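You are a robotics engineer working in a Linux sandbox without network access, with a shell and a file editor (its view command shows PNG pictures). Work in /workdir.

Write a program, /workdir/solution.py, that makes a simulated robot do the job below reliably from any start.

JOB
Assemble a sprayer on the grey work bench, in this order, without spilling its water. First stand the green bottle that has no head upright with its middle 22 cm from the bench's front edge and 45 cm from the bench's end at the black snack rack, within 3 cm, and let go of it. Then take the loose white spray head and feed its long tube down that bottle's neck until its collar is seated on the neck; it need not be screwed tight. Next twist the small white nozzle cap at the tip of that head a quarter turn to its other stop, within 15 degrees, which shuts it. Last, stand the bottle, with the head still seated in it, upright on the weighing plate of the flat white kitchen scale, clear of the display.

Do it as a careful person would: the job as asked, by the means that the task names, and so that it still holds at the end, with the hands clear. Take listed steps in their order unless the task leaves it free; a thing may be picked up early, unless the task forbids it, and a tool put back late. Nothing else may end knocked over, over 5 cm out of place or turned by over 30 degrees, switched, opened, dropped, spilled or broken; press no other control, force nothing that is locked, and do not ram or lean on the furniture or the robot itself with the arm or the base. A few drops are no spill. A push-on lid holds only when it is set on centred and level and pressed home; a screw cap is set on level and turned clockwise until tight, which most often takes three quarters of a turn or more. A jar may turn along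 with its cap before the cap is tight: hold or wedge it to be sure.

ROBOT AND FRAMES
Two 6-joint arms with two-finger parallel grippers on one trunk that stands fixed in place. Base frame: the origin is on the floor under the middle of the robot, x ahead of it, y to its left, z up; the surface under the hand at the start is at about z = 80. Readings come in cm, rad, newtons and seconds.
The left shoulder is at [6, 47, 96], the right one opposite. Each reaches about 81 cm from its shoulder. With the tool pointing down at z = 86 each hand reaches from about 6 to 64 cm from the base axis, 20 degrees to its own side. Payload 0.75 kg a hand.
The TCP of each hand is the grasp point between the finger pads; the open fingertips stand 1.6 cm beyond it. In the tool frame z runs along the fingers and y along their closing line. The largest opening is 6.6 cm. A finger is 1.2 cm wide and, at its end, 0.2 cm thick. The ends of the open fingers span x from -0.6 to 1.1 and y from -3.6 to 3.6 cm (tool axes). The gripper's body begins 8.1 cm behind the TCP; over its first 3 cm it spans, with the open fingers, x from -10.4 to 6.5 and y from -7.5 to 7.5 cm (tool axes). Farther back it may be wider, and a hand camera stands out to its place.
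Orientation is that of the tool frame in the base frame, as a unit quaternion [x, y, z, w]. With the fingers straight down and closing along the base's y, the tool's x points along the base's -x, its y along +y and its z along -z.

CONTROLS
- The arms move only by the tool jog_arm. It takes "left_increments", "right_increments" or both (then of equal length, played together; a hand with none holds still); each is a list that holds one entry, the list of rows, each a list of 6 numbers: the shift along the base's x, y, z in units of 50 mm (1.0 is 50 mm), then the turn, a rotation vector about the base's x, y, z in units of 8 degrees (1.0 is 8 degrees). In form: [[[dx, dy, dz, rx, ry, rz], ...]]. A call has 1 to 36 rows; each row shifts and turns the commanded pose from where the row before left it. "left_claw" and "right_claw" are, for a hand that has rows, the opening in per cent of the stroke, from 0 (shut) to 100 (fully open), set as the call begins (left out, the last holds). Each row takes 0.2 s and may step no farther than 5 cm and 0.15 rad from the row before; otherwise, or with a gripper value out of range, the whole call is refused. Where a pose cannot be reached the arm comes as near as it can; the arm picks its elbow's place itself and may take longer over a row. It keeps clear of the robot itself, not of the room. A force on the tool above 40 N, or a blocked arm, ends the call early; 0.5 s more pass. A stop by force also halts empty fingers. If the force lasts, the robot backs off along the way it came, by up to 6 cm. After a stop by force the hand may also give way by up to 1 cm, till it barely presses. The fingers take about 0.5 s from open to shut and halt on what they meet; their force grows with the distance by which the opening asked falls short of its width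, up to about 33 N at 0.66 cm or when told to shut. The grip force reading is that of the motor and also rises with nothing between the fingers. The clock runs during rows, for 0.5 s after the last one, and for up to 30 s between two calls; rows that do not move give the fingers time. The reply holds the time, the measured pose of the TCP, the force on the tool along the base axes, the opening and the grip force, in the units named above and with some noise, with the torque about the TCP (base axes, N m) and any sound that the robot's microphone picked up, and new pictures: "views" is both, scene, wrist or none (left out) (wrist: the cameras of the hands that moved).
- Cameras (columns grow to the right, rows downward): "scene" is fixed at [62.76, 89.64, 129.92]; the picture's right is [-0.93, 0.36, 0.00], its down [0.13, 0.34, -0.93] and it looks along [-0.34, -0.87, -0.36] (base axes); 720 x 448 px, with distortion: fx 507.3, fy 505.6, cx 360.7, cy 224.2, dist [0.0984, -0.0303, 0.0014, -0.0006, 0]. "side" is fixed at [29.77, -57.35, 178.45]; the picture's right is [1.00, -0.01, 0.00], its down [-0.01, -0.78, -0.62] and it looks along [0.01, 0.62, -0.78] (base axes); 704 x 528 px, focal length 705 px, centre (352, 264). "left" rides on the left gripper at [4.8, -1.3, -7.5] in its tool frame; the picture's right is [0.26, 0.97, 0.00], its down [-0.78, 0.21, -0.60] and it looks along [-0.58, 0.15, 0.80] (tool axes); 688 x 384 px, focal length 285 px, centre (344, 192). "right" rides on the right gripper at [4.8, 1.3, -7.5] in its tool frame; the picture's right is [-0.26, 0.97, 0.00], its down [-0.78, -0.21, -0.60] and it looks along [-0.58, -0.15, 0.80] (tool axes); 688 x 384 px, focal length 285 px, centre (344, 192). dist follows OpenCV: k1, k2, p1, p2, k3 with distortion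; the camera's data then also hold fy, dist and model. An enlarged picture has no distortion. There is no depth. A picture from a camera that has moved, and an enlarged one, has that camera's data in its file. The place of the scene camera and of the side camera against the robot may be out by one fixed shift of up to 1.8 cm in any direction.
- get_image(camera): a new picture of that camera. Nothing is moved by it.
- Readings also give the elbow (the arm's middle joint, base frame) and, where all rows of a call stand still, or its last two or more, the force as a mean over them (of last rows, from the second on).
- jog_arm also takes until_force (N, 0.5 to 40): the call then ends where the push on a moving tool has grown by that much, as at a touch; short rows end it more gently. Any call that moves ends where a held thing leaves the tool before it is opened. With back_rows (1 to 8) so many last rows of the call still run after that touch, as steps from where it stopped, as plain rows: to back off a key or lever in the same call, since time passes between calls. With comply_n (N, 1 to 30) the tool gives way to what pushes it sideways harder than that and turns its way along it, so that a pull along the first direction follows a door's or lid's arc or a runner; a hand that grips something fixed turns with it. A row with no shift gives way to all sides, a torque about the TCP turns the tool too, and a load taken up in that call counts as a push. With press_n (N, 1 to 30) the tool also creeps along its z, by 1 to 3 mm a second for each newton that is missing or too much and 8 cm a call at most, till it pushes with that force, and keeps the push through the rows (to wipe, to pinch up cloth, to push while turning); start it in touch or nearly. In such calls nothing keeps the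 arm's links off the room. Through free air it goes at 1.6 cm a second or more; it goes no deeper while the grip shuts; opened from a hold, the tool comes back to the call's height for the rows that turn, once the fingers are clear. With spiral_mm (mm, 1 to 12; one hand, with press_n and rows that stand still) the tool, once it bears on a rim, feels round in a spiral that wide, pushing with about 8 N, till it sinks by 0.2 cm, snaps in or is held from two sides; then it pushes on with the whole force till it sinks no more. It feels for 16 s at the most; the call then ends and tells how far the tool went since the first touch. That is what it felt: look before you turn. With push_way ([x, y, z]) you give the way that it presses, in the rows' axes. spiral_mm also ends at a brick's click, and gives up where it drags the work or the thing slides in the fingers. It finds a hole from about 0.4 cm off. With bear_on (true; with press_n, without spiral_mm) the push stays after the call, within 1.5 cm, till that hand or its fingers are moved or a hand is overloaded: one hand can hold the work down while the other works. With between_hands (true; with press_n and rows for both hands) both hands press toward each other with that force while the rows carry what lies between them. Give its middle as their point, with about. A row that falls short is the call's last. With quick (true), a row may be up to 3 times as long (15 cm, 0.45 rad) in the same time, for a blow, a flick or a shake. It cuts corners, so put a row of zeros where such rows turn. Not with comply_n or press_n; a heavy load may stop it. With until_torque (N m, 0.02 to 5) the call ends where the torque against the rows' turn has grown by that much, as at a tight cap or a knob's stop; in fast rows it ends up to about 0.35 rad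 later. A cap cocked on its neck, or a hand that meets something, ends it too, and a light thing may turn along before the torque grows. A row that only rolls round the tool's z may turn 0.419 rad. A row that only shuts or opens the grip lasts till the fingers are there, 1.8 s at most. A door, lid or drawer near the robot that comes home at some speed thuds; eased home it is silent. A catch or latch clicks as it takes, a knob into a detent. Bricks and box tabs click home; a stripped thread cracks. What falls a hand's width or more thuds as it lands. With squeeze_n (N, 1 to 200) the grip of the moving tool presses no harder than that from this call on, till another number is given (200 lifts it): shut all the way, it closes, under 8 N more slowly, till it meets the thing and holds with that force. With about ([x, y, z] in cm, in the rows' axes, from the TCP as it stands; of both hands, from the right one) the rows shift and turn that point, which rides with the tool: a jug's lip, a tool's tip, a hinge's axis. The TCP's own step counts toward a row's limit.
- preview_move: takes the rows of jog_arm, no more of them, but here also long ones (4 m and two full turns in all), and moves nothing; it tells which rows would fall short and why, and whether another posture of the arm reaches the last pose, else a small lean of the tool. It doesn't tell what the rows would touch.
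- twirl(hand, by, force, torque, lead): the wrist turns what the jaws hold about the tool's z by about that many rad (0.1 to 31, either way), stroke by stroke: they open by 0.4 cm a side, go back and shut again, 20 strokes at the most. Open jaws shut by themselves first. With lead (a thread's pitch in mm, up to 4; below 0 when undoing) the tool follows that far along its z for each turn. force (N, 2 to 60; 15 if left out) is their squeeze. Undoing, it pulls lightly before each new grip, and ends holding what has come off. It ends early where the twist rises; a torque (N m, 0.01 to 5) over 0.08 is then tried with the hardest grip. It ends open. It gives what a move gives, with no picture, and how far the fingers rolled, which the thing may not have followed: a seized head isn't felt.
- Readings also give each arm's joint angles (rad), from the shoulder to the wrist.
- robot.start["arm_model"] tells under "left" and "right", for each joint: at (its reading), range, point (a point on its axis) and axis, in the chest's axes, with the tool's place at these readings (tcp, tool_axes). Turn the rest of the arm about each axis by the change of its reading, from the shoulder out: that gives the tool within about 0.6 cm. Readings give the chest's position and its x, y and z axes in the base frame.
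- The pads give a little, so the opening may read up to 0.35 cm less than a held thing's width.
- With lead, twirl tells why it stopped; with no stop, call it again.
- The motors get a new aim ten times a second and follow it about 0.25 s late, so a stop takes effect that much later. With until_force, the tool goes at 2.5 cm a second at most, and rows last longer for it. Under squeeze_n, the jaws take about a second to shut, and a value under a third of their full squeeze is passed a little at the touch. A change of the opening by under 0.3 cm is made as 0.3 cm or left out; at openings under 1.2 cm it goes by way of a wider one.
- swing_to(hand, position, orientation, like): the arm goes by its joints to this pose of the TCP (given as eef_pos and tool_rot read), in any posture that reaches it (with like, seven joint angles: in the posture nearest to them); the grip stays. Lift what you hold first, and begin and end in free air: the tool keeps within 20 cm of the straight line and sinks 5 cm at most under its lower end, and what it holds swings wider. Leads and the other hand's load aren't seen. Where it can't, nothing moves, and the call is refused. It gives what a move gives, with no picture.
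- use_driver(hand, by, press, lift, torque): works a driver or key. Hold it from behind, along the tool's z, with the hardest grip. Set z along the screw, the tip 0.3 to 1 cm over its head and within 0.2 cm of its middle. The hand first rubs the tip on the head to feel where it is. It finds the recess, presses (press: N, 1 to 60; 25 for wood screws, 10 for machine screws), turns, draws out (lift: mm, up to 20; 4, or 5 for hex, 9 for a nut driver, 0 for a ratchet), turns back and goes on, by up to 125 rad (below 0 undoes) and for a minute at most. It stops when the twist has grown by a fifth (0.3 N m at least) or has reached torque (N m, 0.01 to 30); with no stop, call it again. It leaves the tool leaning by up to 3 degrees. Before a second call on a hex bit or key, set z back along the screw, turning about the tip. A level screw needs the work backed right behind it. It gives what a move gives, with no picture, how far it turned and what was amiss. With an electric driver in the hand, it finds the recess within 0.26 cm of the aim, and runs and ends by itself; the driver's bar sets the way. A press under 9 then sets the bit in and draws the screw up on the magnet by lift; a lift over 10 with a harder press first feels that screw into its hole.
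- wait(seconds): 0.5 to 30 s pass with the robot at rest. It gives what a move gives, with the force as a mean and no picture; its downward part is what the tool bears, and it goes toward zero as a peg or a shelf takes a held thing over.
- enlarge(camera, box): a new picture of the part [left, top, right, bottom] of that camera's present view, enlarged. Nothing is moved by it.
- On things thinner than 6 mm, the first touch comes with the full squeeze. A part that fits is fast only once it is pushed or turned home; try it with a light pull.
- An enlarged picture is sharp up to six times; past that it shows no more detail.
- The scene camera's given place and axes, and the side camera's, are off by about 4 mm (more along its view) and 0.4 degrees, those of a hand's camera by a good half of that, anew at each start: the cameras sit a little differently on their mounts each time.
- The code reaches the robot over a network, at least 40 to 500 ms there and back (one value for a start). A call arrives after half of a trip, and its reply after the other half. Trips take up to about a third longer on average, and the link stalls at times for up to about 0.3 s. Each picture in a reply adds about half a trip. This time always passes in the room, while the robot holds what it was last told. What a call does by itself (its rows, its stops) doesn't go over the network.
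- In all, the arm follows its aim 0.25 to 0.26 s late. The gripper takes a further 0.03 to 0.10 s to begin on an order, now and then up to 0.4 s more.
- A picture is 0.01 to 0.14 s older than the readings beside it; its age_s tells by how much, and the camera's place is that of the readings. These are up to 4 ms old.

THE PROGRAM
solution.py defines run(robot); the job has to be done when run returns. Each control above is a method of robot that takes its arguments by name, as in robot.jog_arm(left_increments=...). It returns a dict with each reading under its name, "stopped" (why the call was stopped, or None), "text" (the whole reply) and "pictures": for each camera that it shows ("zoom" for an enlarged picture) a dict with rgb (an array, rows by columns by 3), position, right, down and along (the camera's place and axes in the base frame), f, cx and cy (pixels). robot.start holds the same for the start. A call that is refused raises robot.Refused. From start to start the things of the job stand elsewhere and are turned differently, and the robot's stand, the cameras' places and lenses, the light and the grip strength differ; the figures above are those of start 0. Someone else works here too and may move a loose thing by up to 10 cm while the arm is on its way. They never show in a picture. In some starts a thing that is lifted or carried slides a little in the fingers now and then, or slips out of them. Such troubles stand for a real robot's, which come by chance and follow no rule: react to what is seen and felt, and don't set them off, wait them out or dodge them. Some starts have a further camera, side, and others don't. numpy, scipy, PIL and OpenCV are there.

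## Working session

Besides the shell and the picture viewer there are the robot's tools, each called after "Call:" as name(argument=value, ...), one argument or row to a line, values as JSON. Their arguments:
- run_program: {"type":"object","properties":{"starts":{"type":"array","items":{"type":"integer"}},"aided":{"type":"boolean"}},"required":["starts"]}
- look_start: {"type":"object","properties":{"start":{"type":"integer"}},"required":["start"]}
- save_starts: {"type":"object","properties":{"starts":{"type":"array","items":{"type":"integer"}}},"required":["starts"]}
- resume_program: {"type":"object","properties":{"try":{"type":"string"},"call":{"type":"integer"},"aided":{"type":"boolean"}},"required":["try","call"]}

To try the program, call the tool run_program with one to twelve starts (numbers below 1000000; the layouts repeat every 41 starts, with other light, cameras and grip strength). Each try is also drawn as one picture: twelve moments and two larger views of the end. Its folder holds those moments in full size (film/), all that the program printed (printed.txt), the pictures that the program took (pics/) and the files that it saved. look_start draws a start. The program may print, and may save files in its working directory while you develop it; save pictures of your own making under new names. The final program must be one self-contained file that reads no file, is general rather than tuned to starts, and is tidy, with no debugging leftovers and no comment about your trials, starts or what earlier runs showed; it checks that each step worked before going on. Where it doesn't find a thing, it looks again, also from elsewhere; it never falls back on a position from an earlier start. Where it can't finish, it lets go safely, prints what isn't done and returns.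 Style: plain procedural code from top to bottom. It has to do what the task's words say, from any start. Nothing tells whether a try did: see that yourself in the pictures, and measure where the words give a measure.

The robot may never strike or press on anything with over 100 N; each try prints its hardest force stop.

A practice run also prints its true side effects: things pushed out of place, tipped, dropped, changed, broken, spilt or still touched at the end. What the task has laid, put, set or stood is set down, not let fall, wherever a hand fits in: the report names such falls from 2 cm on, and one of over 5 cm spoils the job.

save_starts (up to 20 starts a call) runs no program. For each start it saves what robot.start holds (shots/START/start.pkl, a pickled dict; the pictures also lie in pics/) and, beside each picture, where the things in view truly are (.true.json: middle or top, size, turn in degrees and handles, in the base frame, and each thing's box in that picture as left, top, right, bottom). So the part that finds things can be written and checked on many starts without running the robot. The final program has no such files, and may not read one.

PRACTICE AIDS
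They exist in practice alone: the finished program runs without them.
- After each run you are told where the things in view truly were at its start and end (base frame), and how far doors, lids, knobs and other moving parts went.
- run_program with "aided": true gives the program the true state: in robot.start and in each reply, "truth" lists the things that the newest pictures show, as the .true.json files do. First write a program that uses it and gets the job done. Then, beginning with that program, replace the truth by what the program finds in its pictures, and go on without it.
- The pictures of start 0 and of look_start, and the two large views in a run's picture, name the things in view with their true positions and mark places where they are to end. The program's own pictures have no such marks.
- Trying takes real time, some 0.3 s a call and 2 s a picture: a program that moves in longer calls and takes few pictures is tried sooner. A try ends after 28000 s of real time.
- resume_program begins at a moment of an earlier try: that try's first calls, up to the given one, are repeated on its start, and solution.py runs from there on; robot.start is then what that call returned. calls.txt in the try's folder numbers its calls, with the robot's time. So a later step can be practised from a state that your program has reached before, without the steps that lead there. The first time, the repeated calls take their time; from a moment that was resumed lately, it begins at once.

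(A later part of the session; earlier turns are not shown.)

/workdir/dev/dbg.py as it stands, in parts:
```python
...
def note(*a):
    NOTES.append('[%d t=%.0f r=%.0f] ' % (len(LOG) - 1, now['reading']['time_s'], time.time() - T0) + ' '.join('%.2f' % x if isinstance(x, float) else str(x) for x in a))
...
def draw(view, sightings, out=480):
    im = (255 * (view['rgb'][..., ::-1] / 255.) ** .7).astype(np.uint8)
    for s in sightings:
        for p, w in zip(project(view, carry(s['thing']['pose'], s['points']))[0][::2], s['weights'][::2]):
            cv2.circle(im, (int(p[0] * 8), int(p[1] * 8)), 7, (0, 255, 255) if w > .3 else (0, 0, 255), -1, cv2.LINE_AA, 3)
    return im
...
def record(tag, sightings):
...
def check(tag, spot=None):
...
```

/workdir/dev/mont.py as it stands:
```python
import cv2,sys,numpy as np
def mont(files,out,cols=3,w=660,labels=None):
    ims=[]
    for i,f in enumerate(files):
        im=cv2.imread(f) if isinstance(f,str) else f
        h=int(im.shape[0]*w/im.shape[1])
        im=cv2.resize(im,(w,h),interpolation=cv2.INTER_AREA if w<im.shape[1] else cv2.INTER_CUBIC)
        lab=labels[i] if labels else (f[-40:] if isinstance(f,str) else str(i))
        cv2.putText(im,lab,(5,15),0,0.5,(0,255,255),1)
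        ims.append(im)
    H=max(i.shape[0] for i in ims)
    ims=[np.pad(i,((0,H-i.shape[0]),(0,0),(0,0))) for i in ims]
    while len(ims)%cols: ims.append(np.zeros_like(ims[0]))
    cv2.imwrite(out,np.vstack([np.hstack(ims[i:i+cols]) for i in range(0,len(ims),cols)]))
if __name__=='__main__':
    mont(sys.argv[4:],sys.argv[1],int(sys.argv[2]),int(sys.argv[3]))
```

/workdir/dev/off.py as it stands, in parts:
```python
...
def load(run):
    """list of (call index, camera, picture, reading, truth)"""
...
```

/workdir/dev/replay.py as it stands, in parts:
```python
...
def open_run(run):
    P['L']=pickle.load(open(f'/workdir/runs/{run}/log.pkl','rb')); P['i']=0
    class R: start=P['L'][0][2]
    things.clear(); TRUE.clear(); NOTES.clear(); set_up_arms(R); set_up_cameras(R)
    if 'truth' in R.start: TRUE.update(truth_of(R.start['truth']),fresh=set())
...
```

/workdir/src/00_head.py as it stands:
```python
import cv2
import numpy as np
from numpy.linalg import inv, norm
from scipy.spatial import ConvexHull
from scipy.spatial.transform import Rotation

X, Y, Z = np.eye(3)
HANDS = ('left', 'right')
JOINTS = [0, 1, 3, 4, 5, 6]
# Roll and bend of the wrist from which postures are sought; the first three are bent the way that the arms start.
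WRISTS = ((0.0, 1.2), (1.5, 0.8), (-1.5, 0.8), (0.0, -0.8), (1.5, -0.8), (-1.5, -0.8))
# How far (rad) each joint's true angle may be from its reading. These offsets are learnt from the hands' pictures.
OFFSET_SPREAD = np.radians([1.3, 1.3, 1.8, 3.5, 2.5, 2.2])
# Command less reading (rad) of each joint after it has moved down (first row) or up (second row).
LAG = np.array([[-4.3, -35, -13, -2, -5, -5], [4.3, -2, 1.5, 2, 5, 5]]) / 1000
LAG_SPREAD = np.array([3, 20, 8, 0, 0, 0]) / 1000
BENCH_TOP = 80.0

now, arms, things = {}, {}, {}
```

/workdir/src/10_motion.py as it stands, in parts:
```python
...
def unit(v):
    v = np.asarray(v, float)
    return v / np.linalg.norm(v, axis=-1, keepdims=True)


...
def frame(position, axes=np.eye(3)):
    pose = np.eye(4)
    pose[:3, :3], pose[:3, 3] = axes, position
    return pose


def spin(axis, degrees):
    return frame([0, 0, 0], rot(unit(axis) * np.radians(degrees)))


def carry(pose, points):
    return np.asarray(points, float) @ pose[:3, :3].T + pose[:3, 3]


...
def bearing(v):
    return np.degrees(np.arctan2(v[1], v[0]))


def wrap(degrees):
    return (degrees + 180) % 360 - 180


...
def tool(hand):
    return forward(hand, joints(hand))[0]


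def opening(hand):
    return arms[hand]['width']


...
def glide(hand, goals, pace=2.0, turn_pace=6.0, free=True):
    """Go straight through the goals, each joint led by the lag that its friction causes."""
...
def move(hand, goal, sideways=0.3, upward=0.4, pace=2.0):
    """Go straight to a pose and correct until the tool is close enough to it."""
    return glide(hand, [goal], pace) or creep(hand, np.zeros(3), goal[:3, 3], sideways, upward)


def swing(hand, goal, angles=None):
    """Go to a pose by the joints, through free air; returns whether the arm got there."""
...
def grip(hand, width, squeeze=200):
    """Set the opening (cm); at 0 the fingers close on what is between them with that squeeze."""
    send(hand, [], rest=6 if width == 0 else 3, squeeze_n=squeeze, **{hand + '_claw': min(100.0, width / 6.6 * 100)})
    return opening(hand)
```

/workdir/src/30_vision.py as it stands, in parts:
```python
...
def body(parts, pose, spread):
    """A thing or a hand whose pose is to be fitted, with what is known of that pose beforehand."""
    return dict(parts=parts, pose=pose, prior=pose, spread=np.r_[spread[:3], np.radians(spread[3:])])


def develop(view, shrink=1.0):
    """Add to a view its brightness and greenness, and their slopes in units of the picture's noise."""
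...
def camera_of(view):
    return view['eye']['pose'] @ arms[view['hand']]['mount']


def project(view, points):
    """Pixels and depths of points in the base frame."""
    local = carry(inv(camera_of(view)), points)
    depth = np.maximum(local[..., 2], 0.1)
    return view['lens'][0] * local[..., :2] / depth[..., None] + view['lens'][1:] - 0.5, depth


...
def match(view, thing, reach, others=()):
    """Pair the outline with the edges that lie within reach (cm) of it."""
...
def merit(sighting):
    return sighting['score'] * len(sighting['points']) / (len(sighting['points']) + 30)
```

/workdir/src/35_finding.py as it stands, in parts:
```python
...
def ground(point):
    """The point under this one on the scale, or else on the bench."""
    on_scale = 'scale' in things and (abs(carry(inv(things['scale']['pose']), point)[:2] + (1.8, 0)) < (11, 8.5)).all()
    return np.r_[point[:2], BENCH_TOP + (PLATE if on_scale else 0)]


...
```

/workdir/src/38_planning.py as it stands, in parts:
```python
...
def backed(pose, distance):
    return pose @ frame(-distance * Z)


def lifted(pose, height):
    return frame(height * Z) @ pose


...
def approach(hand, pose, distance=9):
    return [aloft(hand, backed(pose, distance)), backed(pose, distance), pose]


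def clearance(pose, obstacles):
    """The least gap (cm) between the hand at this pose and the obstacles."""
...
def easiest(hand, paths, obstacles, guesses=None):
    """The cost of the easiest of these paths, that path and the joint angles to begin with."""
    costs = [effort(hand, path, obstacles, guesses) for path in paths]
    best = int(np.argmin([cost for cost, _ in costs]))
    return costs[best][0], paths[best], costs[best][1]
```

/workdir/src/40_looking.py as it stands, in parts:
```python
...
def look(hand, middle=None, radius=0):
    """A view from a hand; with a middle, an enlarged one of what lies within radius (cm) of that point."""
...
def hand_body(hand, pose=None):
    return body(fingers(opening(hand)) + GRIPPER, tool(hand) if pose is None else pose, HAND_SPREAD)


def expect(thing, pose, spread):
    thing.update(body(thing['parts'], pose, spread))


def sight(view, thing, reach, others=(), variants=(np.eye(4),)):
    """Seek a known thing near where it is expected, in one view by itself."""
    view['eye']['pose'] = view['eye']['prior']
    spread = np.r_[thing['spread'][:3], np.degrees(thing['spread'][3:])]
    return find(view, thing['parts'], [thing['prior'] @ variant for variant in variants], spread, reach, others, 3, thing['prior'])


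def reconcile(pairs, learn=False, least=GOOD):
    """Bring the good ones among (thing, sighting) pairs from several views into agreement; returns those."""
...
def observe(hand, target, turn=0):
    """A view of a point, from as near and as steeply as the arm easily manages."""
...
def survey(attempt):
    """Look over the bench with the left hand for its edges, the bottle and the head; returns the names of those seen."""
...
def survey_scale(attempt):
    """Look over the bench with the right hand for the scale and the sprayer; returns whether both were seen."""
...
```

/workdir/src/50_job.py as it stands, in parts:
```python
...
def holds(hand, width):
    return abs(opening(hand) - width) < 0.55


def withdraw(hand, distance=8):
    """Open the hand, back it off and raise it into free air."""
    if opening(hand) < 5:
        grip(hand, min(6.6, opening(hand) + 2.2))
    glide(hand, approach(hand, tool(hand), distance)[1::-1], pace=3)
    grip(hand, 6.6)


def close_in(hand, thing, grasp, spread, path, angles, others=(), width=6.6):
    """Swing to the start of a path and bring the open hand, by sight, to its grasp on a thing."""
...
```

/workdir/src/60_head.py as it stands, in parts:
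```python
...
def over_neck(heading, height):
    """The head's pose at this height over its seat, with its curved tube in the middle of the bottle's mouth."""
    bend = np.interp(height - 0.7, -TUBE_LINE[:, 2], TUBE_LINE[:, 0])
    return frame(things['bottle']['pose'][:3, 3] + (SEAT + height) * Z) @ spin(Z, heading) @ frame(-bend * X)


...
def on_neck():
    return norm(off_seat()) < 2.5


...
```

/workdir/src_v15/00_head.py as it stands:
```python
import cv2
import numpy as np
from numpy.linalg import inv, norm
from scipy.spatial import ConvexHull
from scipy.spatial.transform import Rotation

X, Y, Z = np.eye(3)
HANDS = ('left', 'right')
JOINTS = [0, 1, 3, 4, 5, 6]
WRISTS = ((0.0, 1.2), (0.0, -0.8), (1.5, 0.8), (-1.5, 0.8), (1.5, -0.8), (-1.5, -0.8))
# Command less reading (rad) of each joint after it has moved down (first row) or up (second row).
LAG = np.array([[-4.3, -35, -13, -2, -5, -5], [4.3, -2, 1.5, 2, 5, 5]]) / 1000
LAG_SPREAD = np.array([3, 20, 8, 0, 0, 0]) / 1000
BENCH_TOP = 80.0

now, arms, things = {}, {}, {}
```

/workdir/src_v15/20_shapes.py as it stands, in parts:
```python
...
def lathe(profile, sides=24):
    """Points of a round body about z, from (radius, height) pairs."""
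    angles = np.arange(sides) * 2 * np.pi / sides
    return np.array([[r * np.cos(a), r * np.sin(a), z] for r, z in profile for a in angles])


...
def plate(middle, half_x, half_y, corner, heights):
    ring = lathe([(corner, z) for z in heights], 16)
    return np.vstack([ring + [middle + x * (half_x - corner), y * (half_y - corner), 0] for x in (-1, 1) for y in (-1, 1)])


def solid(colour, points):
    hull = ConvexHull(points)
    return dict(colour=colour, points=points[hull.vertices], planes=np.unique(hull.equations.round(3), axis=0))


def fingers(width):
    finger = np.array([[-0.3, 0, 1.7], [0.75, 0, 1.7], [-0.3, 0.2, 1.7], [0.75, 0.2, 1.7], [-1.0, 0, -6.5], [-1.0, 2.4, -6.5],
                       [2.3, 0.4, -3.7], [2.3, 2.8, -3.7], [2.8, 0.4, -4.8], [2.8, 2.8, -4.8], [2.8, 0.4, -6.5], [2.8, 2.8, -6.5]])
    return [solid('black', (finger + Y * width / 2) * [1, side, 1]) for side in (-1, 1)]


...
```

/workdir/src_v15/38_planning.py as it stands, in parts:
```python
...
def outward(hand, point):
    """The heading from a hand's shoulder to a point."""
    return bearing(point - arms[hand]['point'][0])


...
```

View /tmp/m.jpg

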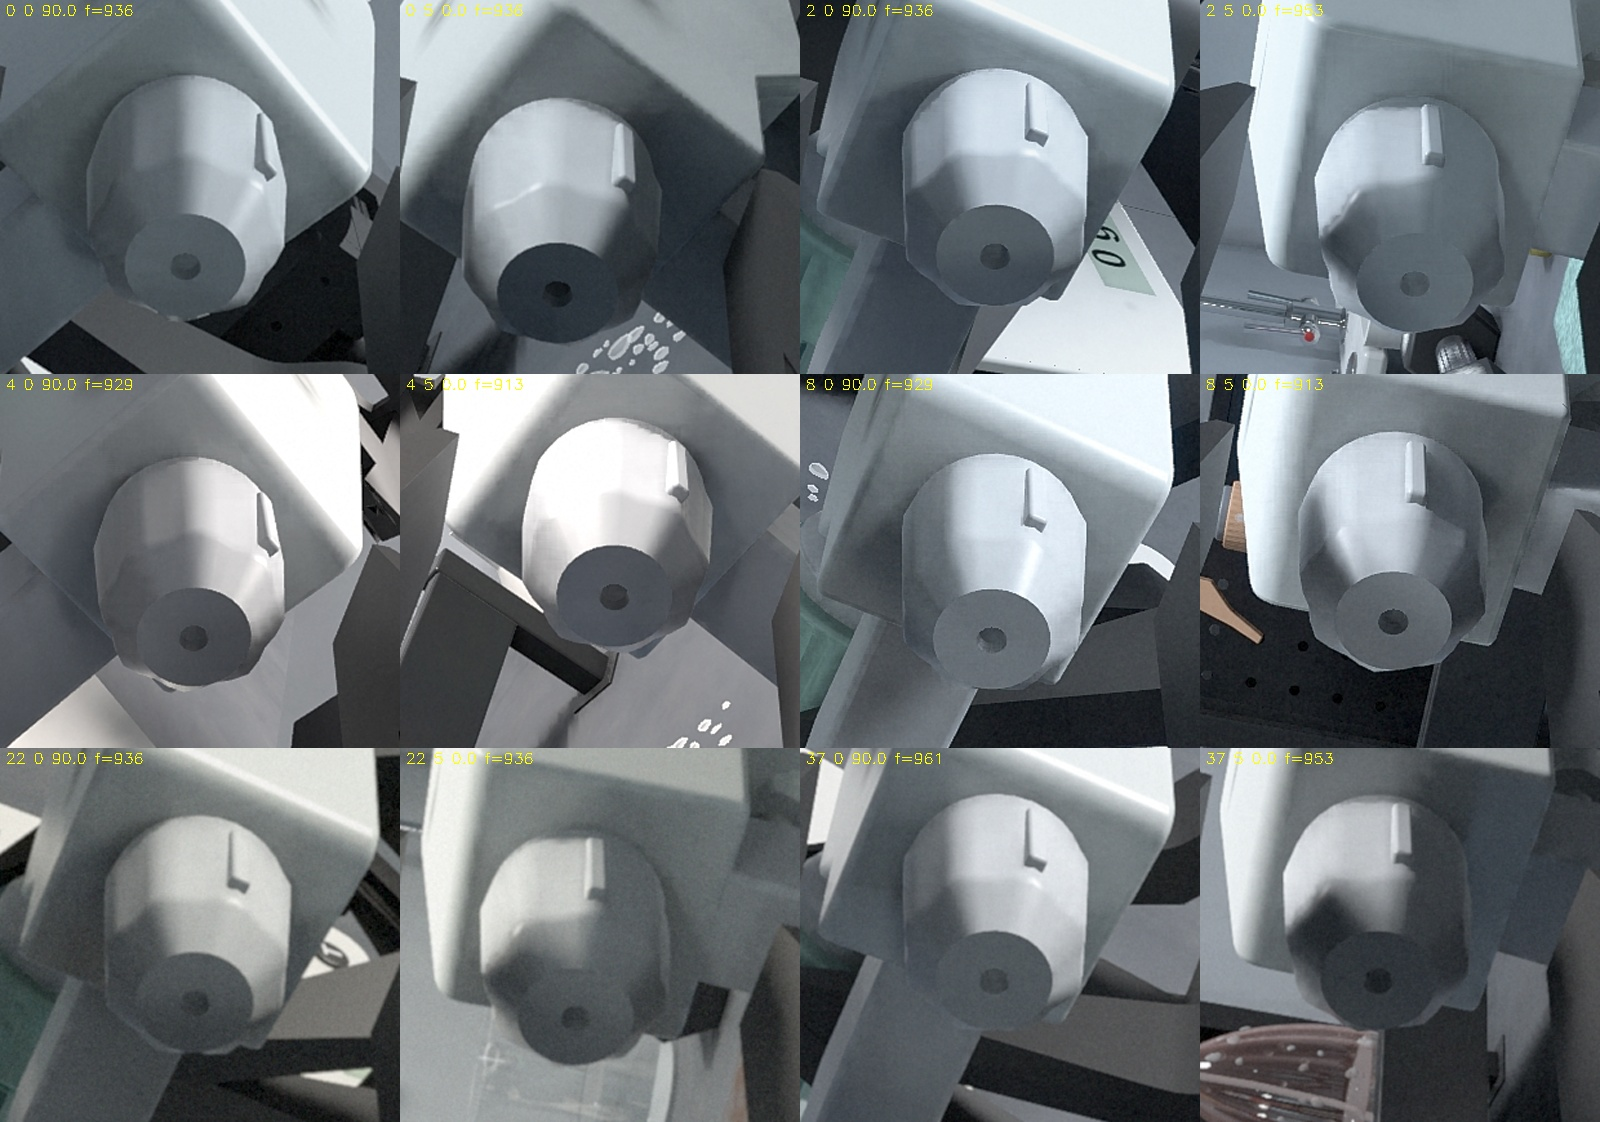

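```bash
cd /workdir && cat > dev/t22.py <<'EOF'
exec(open('/workdir/dev/replay.py').read())
D=pickle.load(open('/workdir/dev/nozzles.pkl','rb'))
open_run('017_start0')
TIP = solid('grey', carry(frame([0, 0, 5.3]) @ spin(Y, 90), lathe([(0.44, 6.94), (0.44, 6.95)], 16)))
ims=[];labs=[];strips=[]
for d in D:
    arms['left'].update(mount=d['mount'],balance=d['balance'])
    pose,eyep=d['believed']
    eye=body(fingers(d['width']),eyep,HAND_SPREAD)
    view=develop(dict(hand='left',eye=eye,rgb=d['rgb'],lens=d['lens']))
    cap=body([NOZZLE],pose,(0.5,0.5,0.5,1,1,1))
    s=sight(view,cap,0.8)
    p=s['thing']['pose']
    toward=carry(inv(p),camera_of(view)[:3,3])-5.3*Z
    angles=np.degrees(np.arctan2(toward[2],toward[1]))+np.arange(-80,81,1.)
    xs=np.arange(5.0,7,0.02)
    pts=np.array([[[x,0.76*np.cos(a),5.3+0.76*np.sin(a)] for a in np.radians(angles)] for x in xs])
    px=project(view,carry(p,pts))[0].astype(np.float32)
    un=cv2.remap(np.ascontiguousarray(view['shades'][...,0]),px,None,cv2.INTER_LINEAR)
    im=cv2.normalize(un,None,0,255,cv2.NORM_MINMAX).astype(np.uint8); im=cv2.cvtColor(im,cv2.COLOR_GRAY2BGR)
    k=int(round(d['nozzle']-angles[0])); im[:6,max(k,0):k+1]=(0,0,255); im[::25,:4]=(0,255,255)
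    strips.append(im); labs.append(f"{d['s']} {d['m']} {s['score']:.2f} {len(s['points'])}")
    if d['m'] in (5,6): ims.append(draw(view,[s])[20:350,170:520])
mont(strips,'/tmp/m.jpg',7,240,labs); mont(ims,'/tmp/m2.jpg',6,270)
EOF
python3 dev/t22.py
```

```text
Traceback (most recent call last):
  File "/workdir/dev/t22.py", line 13, in <module>
    p=s['thing']['pose']
      ~^^^^^^^^^
KeyError: 'thing'
```

```bash
cd /workdir && sed -i 's/    cap=body(\[NOZZLE\],pose,(0.5,0.5,0.5,1,1,1))/    cap=body([NOZZLE,TIP],pose,(0.5,0.5,0.5,0.5,0.5,0.5))/; s/    s=sight(view,cap,0.8)/    s=fit([view],[cap],(0.5,0.4,0.3,0.2,0.1,0.1))[0]/' dev/t22.py && sed -i 's/lathe(\[(0.44, 6.94), (0.44, 6.95)\], 16)/lathe([(0.44, 6.955), (0.44, 6.96)], 16)/; s/^TIP = solid(.grey./TIP = solid("display"/' dev/t22.py && sed -i "s/^ims=\[\];labs/CONTRAST['display']=(0.5,0,1,0)\nims=[];labs/" dev/t22.py && python3 dev/t22.py
```

```text
(no output)
```

View /tmp/m.jpg

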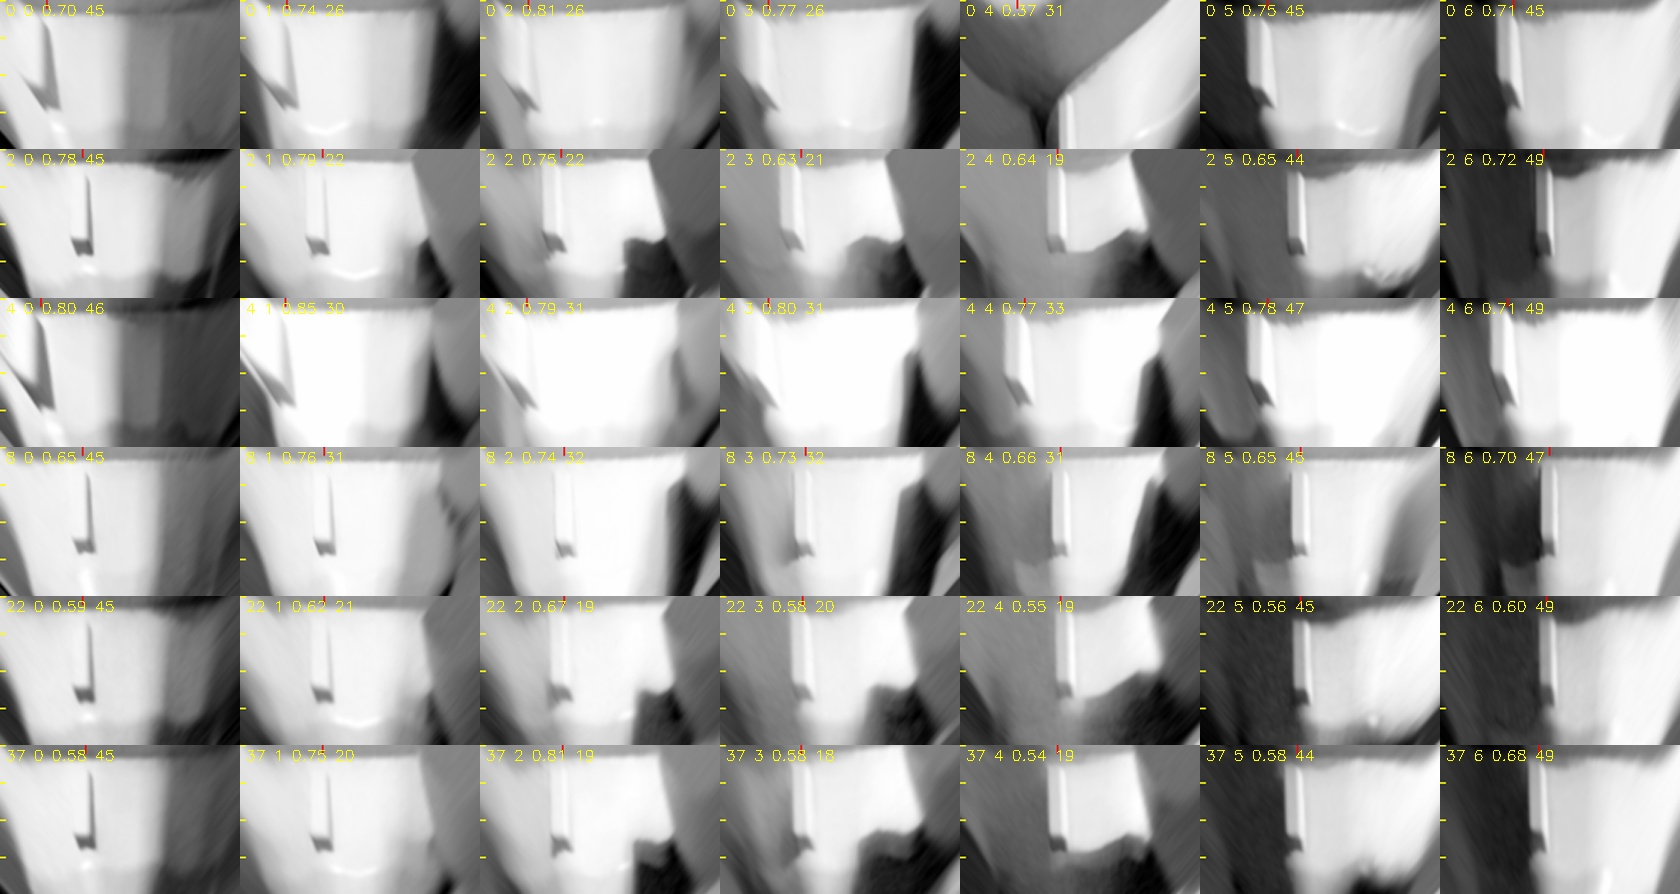

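View /tmp/m2.jpg

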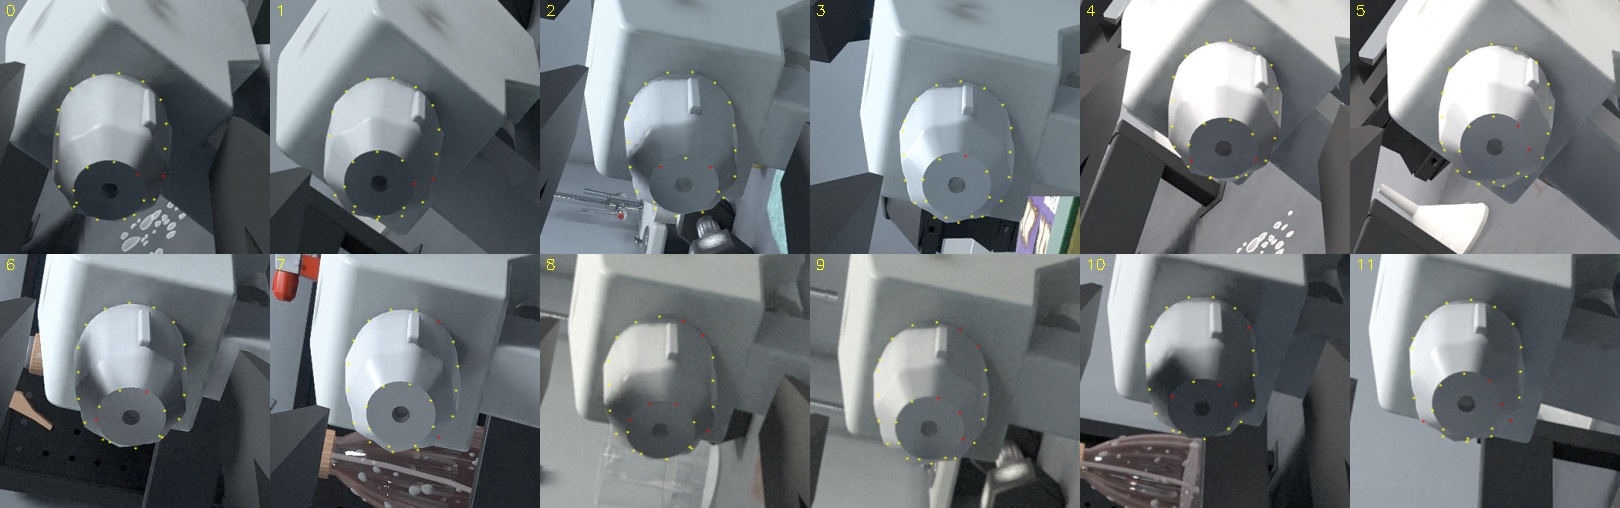

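```bash
cd /workdir && cat > dev/t23.py <<'EOF'
exec(open('/workdir/dev/replay.py').read())
D=pickle.load(open('/workdir/dev/nozzles.pkl','rb'))
open_run('017_start0')
TIP = solid('display', carry(frame([0, 0, 5.3]) @ spin(Y, 90), lathe([(0.44, 6.955), (0.44, 6.96)], 16)))
from scipy.ndimage import gaussian_filter1d as g1
for parts in ([NOZZLE,TIP],[NOZZLE]):
  R=[]
  for d in D:
    if d['m'] not in (0,4,5,6): continue
    arms['left'].update(mount=d['mount'],balance=d['balance'])
    pose,eyep=d['believed']
    eye=body(fingers(d['width']),eyep,(0.01,)*6)
    view=develop(dict(hand='left',eye=eye,rgb=d['rgb'],lens=d['lens']))
    ss=[fit([view],[body(parts,pose@frame([0,y,z]),(0.3,0.5,0.5,0.5,0.5,0.5))],(0.3,0.3,0.2,0.1,0.1))[0] for y in (-.5,0,.5) for z in (-.5,0,.5)]
    s=max(ss,key=merit)
    p=s['thing']['pose']
    toward=carry(inv(p),camera_of(view)[:3,3])-5.3*Z
    angles=np.degrees(np.arctan2(toward[2],toward[1]))+np.arange(-60,61,1.)
    xs=np.arange(5.0,7,0.04)
    pts=np.array([[[x,0.77*np.cos(a),5.3+0.77*np.sin(a)] for a in np.radians(angles)] for x in xs])
    px=project(view,carry(p,pts))[0].astype(np.float32)
    un=cv2.remap(np.ascontiguousarray(view['shades'][...,0]),px,None,cv2.INTER_LINEAR)
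    prof=un[(xs>5.4)&(xs<6.1)].mean(0)
    fine=g1(abs(prof-g1(prof,2.5,mode='nearest')),4)
    u=g1(g1(un,2.5,axis=1),1,axis=0)
    dark=np.maximum(0,np.minimum(u[:-10],u[10:])-u[5:-5]); xm=xs[5:-5]
    end=dark[(xm>6.1)&(xm<6.55)].max(0)
    drop=np.maximum(0,u[:-4]-u[4:]); xm=xs[2:-2]; drop=drop[(xm>6.0)&(xm<6.45)].max(0)
    row=[]
    for sc in (fine,end,np.sqrt(fine*end),np.sqrt(fine*drop)):
        off=angles-d['nozzle']; row+=[off[sc.argmax()],sc[abs(off)<8].max()/(1e-6+sc[abs(off)>16].max())]
    R.append([d['s'],d['m'],merit(s)]+row+[100*np.sqrt(fine*end).max()])
  R=np.array(R); print(R if len(parts)==2 else R[:,[0,1,2,7,8,11]])
EOF
python3 dev/t23.py
```

```text
[[     0.        0.        0.41      2.23      5.85     -4.77     41.61     -2.77     20.84     -2.77      9.33     17.79]
 [     0.        4.        0.34     68.37      0.57     -9.63      1.96     -8.63      1.21     -9.63      1.04     11.8 ]
 [     0.        5.        0.44    -24.5       0.64     -5.5      20.44     -5.5       4.13    -15.5       0.97     10.75]
 [     0.        6.        0.43    -10.77      1.68     -0.77     16.28     -0.77      9.1      -7.77      5.08     12.96]
 [     2.        0.        0.45      4.92      4.1      -1.08    338.74      1.92    133.64      1.92      4.29     21.07]
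 [     2.        4.        0.23      3.1       1.57     -1.9       2.33      0.1       1.91     52.1       0.97     11.22]
 [     2.        5.        0.37      3.21     17.44      1.21     10.14      1.21     24.43      2.21     10.02     11.51]
 [     2.        6.        0.43      2.9      16.65      0.9      17.83      1.9      27.13      2.9      38.21      9.41]
 [     4.        0.        0.48      2.31      5.26     -6.69     82.39     -6.69     19.18     -6.69      9.95     19.09]
 [     4.        4.        0.4     -11.        1.17     -1.       56.32     -1.       29.95     -8.        1.4      13.24]
 [     4.        5.        0.48     -9.56      1.88      0.44     39.26     -0.56     20.38     -6.56     19.83     11.16]
 [     4.        6.        0.44     -9.5       2.01      0.5      42.6      -0.5      20.3      -6.5      29.63      9.87]
 [     8.        0.        0.36      5.4       5.54      0.4      80.65      2.4      26.51      2.4       6.59     20.77]
 [     8.        4.        0.3      -4.68      2.09     -0.68      8.53     -3.68      5.64     -1.68      1.41     21.56]
 [     8.        5.        0.37     -5.14      7.5      -3.14     13.05     -3.14     17.76     -3.14      4.66     22.22]
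 [     8.        6.        0.42     -4.81     13.64     -1.81     12.47     -2.81     14.9      -2.81     14.18     19.8 ]
 [    22.        0.        0.35      4.79      5.66      0.79    494.64      2.79    141.56      2.79      5.36     19.22]
 [    22.        4.        0.2       1.32      1.34      4.32     15.72      4.32      4.86     61.32      0.92     12.69]
 [    22.        5.        0.33     -3.06      9.34      1.94      6.32      1.94      7.43      0.94     11.5      11.29]
 [    22.        6.        0.37     -2.76     11.15      2.24     10.98      2.24     16.61      1.24     21.04     10.95]
 [    37.        0.        0.35      4.44      5.37     -0.56 751420.        1.44 221509.8       1.44      6.37     22.15]
 [    37.        4.        0.21     -4.58      2.34      1.42     10.59     -0.58      9.85     -0.58      1.39     17.39]
 [    37.        5.        0.34     -6.95      5.42     -0.95     32.21     -2.95     16.3      -3.95     10.84     19.12]
 [    37.        6.        0.43     -6.08      5.81     -0.08     31.78     -1.08     23.09     -3.08     14.19     17.77]]
[[  0.     0.     0.39  -1.65  13.22  18.21]
 [  0.     4.     0.26 -11.98   1.33  11.37]
 [  0.     5.     0.38  -0.07   5.39  11.23]
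 [  0.     6.     0.33   0.49   8.74  13.07]
 [  2.     0.     0.43   1.96 125.88  20.84]
 [  2.     4.     0.14  17.91   0.4    2.08]
 [  2.     5.     0.4    1.32  34.92  11.55]
 [  2.     6.     0.4    2.17  25.38   9.31]
 [  4.     0.     0.41  -6.97  22.04  19.01]
 [  4.     4.     0.33  -1.42  31.06  13.48]
 [  4.     5.     0.42  -1.65  26.08  10.88]
 [  4.     6.     0.4   -0.04  21.7    9.8 ]
 [  8.     0.     0.36   2.29  25.14  20.4 ]
 [  8.     4.     0.3   -3.81   5.68  21.5 ]
 [  8.     5.     0.4   -4.27  17.38  22.61]
 [  8.     6.     0.37  -2.99  15.28  19.71]
 [ 22.     0.     0.33   2.75 134.9   19.51]
 [ 22.     4.     0.14  -7.17   1.17   2.26]
 [ 22.     5.     0.32   1.81  10.64  11.53]
 [ 22.     6.     0.33   2.22  17.56  10.89]
 [ 37.     0.     0.32   1.26  22.52  22.46]
 [ 37.     4.     0.2   -4.01   7.68  16.82]
 [ 37.     5.     0.34  -2.92  15.28  19.34]
 [ 37.     6.     0.37  -0.79  24.65  17.78]]
```

```bash
cd /workdir && cat > dev/t24.py <<'EOF'
exec(open('/workdir/dev/replay.py').read())
OVER=np.vstack([(t*p['points'][:,None]+(1-t)*p['points']).reshape(-1,3) for p in HOOD+TRIGGER for t in (.15,.3,.5)])
def room(grasp,w): return min((carry(inv(grasp),OVER)@f['planes'][:,:3].T+f['planes'][:,3]).max(1).min() for f in fingers(w))
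hs=np.arange(0,111,10); print('heading',hs)
for pitch,roll in ((10,0),(25,0),(10,180),(18,180),(25,180)):
    for back in (0.45,-0.2):
        print(pitch,roll,back,np.array([min(room(aim([0,0,.6],h,pitch,roll,back),w) for w in (3.2,4.2,5.0)) for h in hs]).round(1))
EOF
python3 dev/t24.py
```

```text
heading [  0  10  20  30  40  50  60  70  80  90 100 110]
10 0 0.45 [ 0.6  0.3  0.2  0.3  0.4  0.4  0.5  0.4  0.3  0.1 -0.3 -0.7]
10 0 -0.2 [ 0.6  0.3  0.1  0.2  0.2  0.3  0.3  0.3  0.2 -0.2 -0.5 -0.8]
25 0 0.45 [ 0.5 -0.  -0.5 -0.4 -0.4 -0.4 -0.5 -0.1 -0.1 -0.2 -0.5 -0.8]
25 0 -0.2 [ 0.5  0.  -0.5 -0.6 -0.5 -0.5 -0.7 -0.3 -0.2 -0.3 -0.7 -0.8]
10 180 0.45 [1.1 1.1 1.1 1.2 1.2 1.1 1.1 1.1 1.  0.7 0.5 0.1]
10 180 -0.2 [ 1.1  1.   1.   1.1  1.   1.1  1.   1.   0.8  0.7  0.4 -0.1]
18 180 0.45 [ 0.9  0.8  0.9  0.9  1.   0.9  0.9  0.8  0.9  0.7  0.3 -0. ]
18 180 -0.2 [ 0.8  0.7  0.9  0.9  0.9  0.9  0.8  0.7  0.8  0.5  0.3 -0.2]
25 180 0.45 [ 0.6  0.7  0.7  0.8  0.8  0.8  0.7  0.6  0.6  0.6  0.2 -0.2]
25 180 -0.2 [ 0.5  0.6  0.7  0.7  0.7  0.8  0.7  0.6  0.5  0.4  0.1 -0.3]
```

```bash
cd /workdir && cp -r src src_v17 && cat > src/70_finish.py <<'EOF'


# ---------------------------------------------------------------- step 3: shutting the nozzle

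TWIST = 102


def assembled():
    """The sprayer as one thing, where its bottle and head were last seen."""
    return body(SPRAYER, over_neck(bearing(things['head']['pose'][:3, 0]), 0), STANDING)


def plan_twist(pose):
    """The left hand's path onto the nozzle of a sprayer at this pose and through the twist: (cost, path, joint angles)."""
    paths = []
    for roll in (-35, -10):
        start = pose @ aim([7.15, 0, 5.3], 180, 0, roll) @ frame(-0.1 * X)
        paths.append(approach('left', start) + approach('left', start @ spin(Z, TWIST))[::-1])
    return easiest('left', paths, [things['room']])


def collar_grasps(sprayer):
    """Poses in which the right hand may take the collar, under the hood and clear of the trigger."""
    collar = carry(sprayer['pose'], 0.55 * Z)
    headings = outward('right', collar) + np.arange(-50, 51, 10)
    poses = [aim(collar, heading, pitch, roll) for heading in headings for pitch, roll in ((8, 0), (15, 180), (25, 180))
             if abs(wrap(heading - bearing(sprayer['pose'][:3, 0]))) < (95 if roll else 85)]
    return [pose for pose in poses if clearance(pose, [sprayer]) > 0.7]


def take_collar(sprayer, path, angles):
    if close_in('right', sprayer, inv(sprayer['pose']) @ path[2], STANDING, path, angles, width=5.3):
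        grip('right', 0, 30)
    check('collar')  # dev
    return holds('right', 3.3)


def leave_collar():
    """Open the right hand and draw it out level, so that the fingers don't catch under the hood."""
    grip('right', 5.6)
    glide('right', [frame(-7 * unit(tool('right')[:3, 2] * (1, 1, 0))) @ tool('right')], pace=1)
    withdraw('right', 1)


def is_shut(sprayer):
    """Whether the left hand's camera sees the rib on the nozzle cap at the side, where it is when the nozzle is shut."""
    view = look('left', carry(sprayer['pose'], [6, 0, 5.3]), 2)
    caps = [body([NOZZLE], sprayer['pose'] @ frame([0, y, z]), (0.5,) * 6) for y in (-0.5, 0, 0.5) for z in (-0.5, 0, 0.5)]
    sighting = max((fit([dict(view, eye=dict(view['eye']))], [cap], (0.3, 0.3, 0.2, 0.1, 0.1))[0] for cap in caps), key=merit)
    view, axis = sighting['view'], sighting['thing']['pose'] @ frame(5.3 * Z)
    angles = bearing(carry(inv(axis), camera_of(view)[:3, 3])[1:]) + np.arange(-58, 59)
    mantle = [[[x, 0.77 * np.cos(a), 0.77 * np.sin(a)] for a in np.radians(angles)] for x in np.arange(5.4, 6.75, 0.04)]
    unrolled = cv2.remap(view['shades'][..., 0], project(view, carry(axis, mantle))[0].astype(np.float32), None, cv2.INTER_LINEAR)
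    # The rib shows as fine lines along the cap that end in a small spot.
    across, smooth = unrolled[:18].mean(0), gaussian_filter(unrolled, (1, 2.5))
    lines = gaussian_filter(abs(across - gaussian_filter(across, 2.5)), 4)
    before, middle, after = smooth[13:-10], smooth[18:-5], smooth[23:]
    ribs = lines * abs(middle - np.clip(middle, np.minimum(before, after), np.maximum(before, after))).max(0)
    note('rib', angles[ribs.argmax()], 100 * ribs.max() ** .5, ribs.max() / (1e-9 + ribs[abs(angles - angles[ribs.argmax()]) > 16].max()), merit(sighting))  # dev
    return abs(angles[ribs.argmax()]) < 11


def shut_nozzle(attempt):
    if attempt and not ({'head', 'bottle'} <= survey(attempt) and on_neck()):
        return False
    sprayer = assembled()
    _, path, angles = plan_twist(sprayer['pose'])
    obstacles = [things['room'], sprayer] + [hand_body('left', pose) for pose in path]
    cost, hold_path, hold_angles = easiest('right', [approach('right', pose) for pose in collar_grasps(sprayer)], obstacles)
    note('plan twist', _, angles, 'hold', cost, hold_angles, hold_path[2][:3, 2], hold_path[2][:3, 0])  # dev
    if angles is None or hold_angles is None or not swing('left', path[0], angles):
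        return False
    grasp, shut = inv(sprayer['pose']) @ path[2], False
    if take_collar(sprayer, hold_path, hold_angles) and close_in('left', sprayer, grasp, STANDING, path, angles, [hand_body('right')], 3.4):
        grip('left', 0, 12)
        check('nozzle gripped')  # dev
        if holds('left', 1.45):
            glide('left', [tool('left') @ spin(Z, TWIST)], free=False)
        grip('left', 3.0)
        glide('left', [backed(tool('left'), 3)], pace=1)
        shut = is_shut(sprayer)
        check('nozzle left')  # dev
    withdraw('left', 6)
    leave_collar()
    return shut


# ---------------------------------------------------------------- step 4: onto the scale

# How high (cm) the bottle's foot is carried over the weighing plate.
CARRY = 1.9


def seen_in_grip(sprayer, in_hand):
    """The sprayer's pose in the right hand, by that hand's camera; None if it is slipping out or the bottle hasn't come along."""
    view = look('right')
    expect(sprayer, tool('right') @ in_hand, (1, 1, 1, 5, 5, 3))
    sighting = sight(view, sprayer, 2, variants=LEANS)
    record('in grip', [sighting])  # dev
    if merit(sighting) < FAIR or not holds('right', 3.3):
        return None
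    pose = sighting['thing']['pose']
    bottles = [merit(match(view, body(BOTTLE, pose @ frame(-(SEAT + sunk) * Z), STANDING), 0.3, [body(HEAD, pose, STANDING)])) for sunk in (0, 2, 3, 4)]
    note('grip', np.array(bottles), (inv(view['eye']['pose']) @ pose)[:3, 3], err(inv(view['eye']['pose']) @ pose, in_hand))  # dev
    seen = inv(view['eye']['pose']) @ pose
    return seen if np.argmax(bottles) == 0 and norm(carry(seen, 0.55 * Z)) < 1.4 else None


def off_plate(sprayer, pose, spread, others=()):
    """The way (cm) from the sprayer, expected at this pose, to the middle of the weighing plate; None if either isn't seen."""
    scale = things['scale']
    expect(sprayer, pose, spread)
    expect(scale, scale['pose'], STANDING)
    for turn in (0, 15, -15):
        view = observe('left', scale['prior'][:3, 3] + 7 * Z, turn)
        pairs = [(sprayer, sight(view, sprayer, 5, others))]
        pairs.append((scale, sight(view, scale, 12, [sprayer, *others], [spin(Z, angle) for angle in range(-30, 31, 10)])))
        sightings = reconcile(pairs)
        record('plate', sightings)  # dev
        if len(sightings) == 2:
            return (scale['pose'][:3, 3] - sprayer['pose'][:3, 3]) * (1, 1, 0)
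    return None


def carry_over(sprayer, goal, in_hand):
    """Carry the sprayer from where it stands to over the goal, as far as the grip lasts; returns its pose in the hand."""
    place = lifted(sprayer['pose'], goal[2, 3] - sprayer['pose'][2, 3])
    for leg in range(5):
        move('right', lifted(place, CARRY) @ inv(in_hand), 0.6, 0.35, 1.2)
        check('lifted')  # dev
        seen = seen_in_grip(sprayer, in_hand)
        if seen is None:
            break
        slid, in_hand = gap(seen, in_hand), seen
        if slid[0] > 0.7 or slid[1] > 5:
            continue
        if place is goal:
            way = off_plate(sprayer, tool('right') @ in_hand, (3, 3, 0.5, 3, 3, 8), [hand_body('right')])
            note('way', way)  # dev
            if way is None or norm(way) < 1.5:
                break
            goal = frame(way) @ goal
        place = goal
    return in_hand


def stand_on_scale(attempt):
    if not (survey_scale(attempt) and on_neck()):
        return False
    sprayer = assembled()
    foot, plate_top = things['bottle']['pose'][:3, 3], things['scale']['pose'][:3, 3] + PLATE * Z
    paths = []
    for start in collar_grasps(sprayer):
        for turn in (-50, -25, 0):
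            end = frame(plate_top) @ spin(Z, turn) @ frame(-foot) @ start
            paths.append(approach('right', start) + [lifted(start, PLATE + CARRY)] + approach('right', end, 8)[::-1])
    cost, path, angles = easiest('right', paths, [things['room']])
    note('plan carry', cost, angles, path[2][:3, 2], path[2][:3, 0], path[6][:3, 2])  # dev
    if angles is None:
        return False
    goal = path[6] @ inv(path[2]) @ sprayer['pose']
    if not take_collar(sprayer, path, angles):
        leave_collar()
        return False
    in_hand = carry_over(sprayer, goal, inv(tool('right')) @ sprayer['pose'])
    place = frame(ground((tool('right') @ in_hand)[:3, 3]) + SEAT * Z) @ spin(Z, bearing((tool('right') @ in_hand)[:3, 0]))
    if opening('right') > 0.5:
        glide('right', [lifted(place, -0.9) @ inv(in_hand)], pace=0.4, free=False)
    check('down')  # dev
    leave_collar()
    way = off_plate(sprayer, place, STANDING)
    note('way', way)  # dev
    check('final')  # dev
    return way is not None and norm(way) < 2.8
EOF
sed -i 's/^from numpy.linalg import inv, norm/from numpy.linalg import inv, norm\nfrom scipy.ndimage import gaussian_filter/; s/^LAG_SPREAD = .*/LAG_SPREAD = np.array([3, 30, 12, 0, 0, 0]) \/ 1000/' src/00_head.py; grep -n "def approach" -A2 src/38_planning.py
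```

```text
30:def approach(hand, pose, distance=9):
31-    return [aloft(hand, backed(pose, distance)), backed(pose, distance), pose]
32-
```

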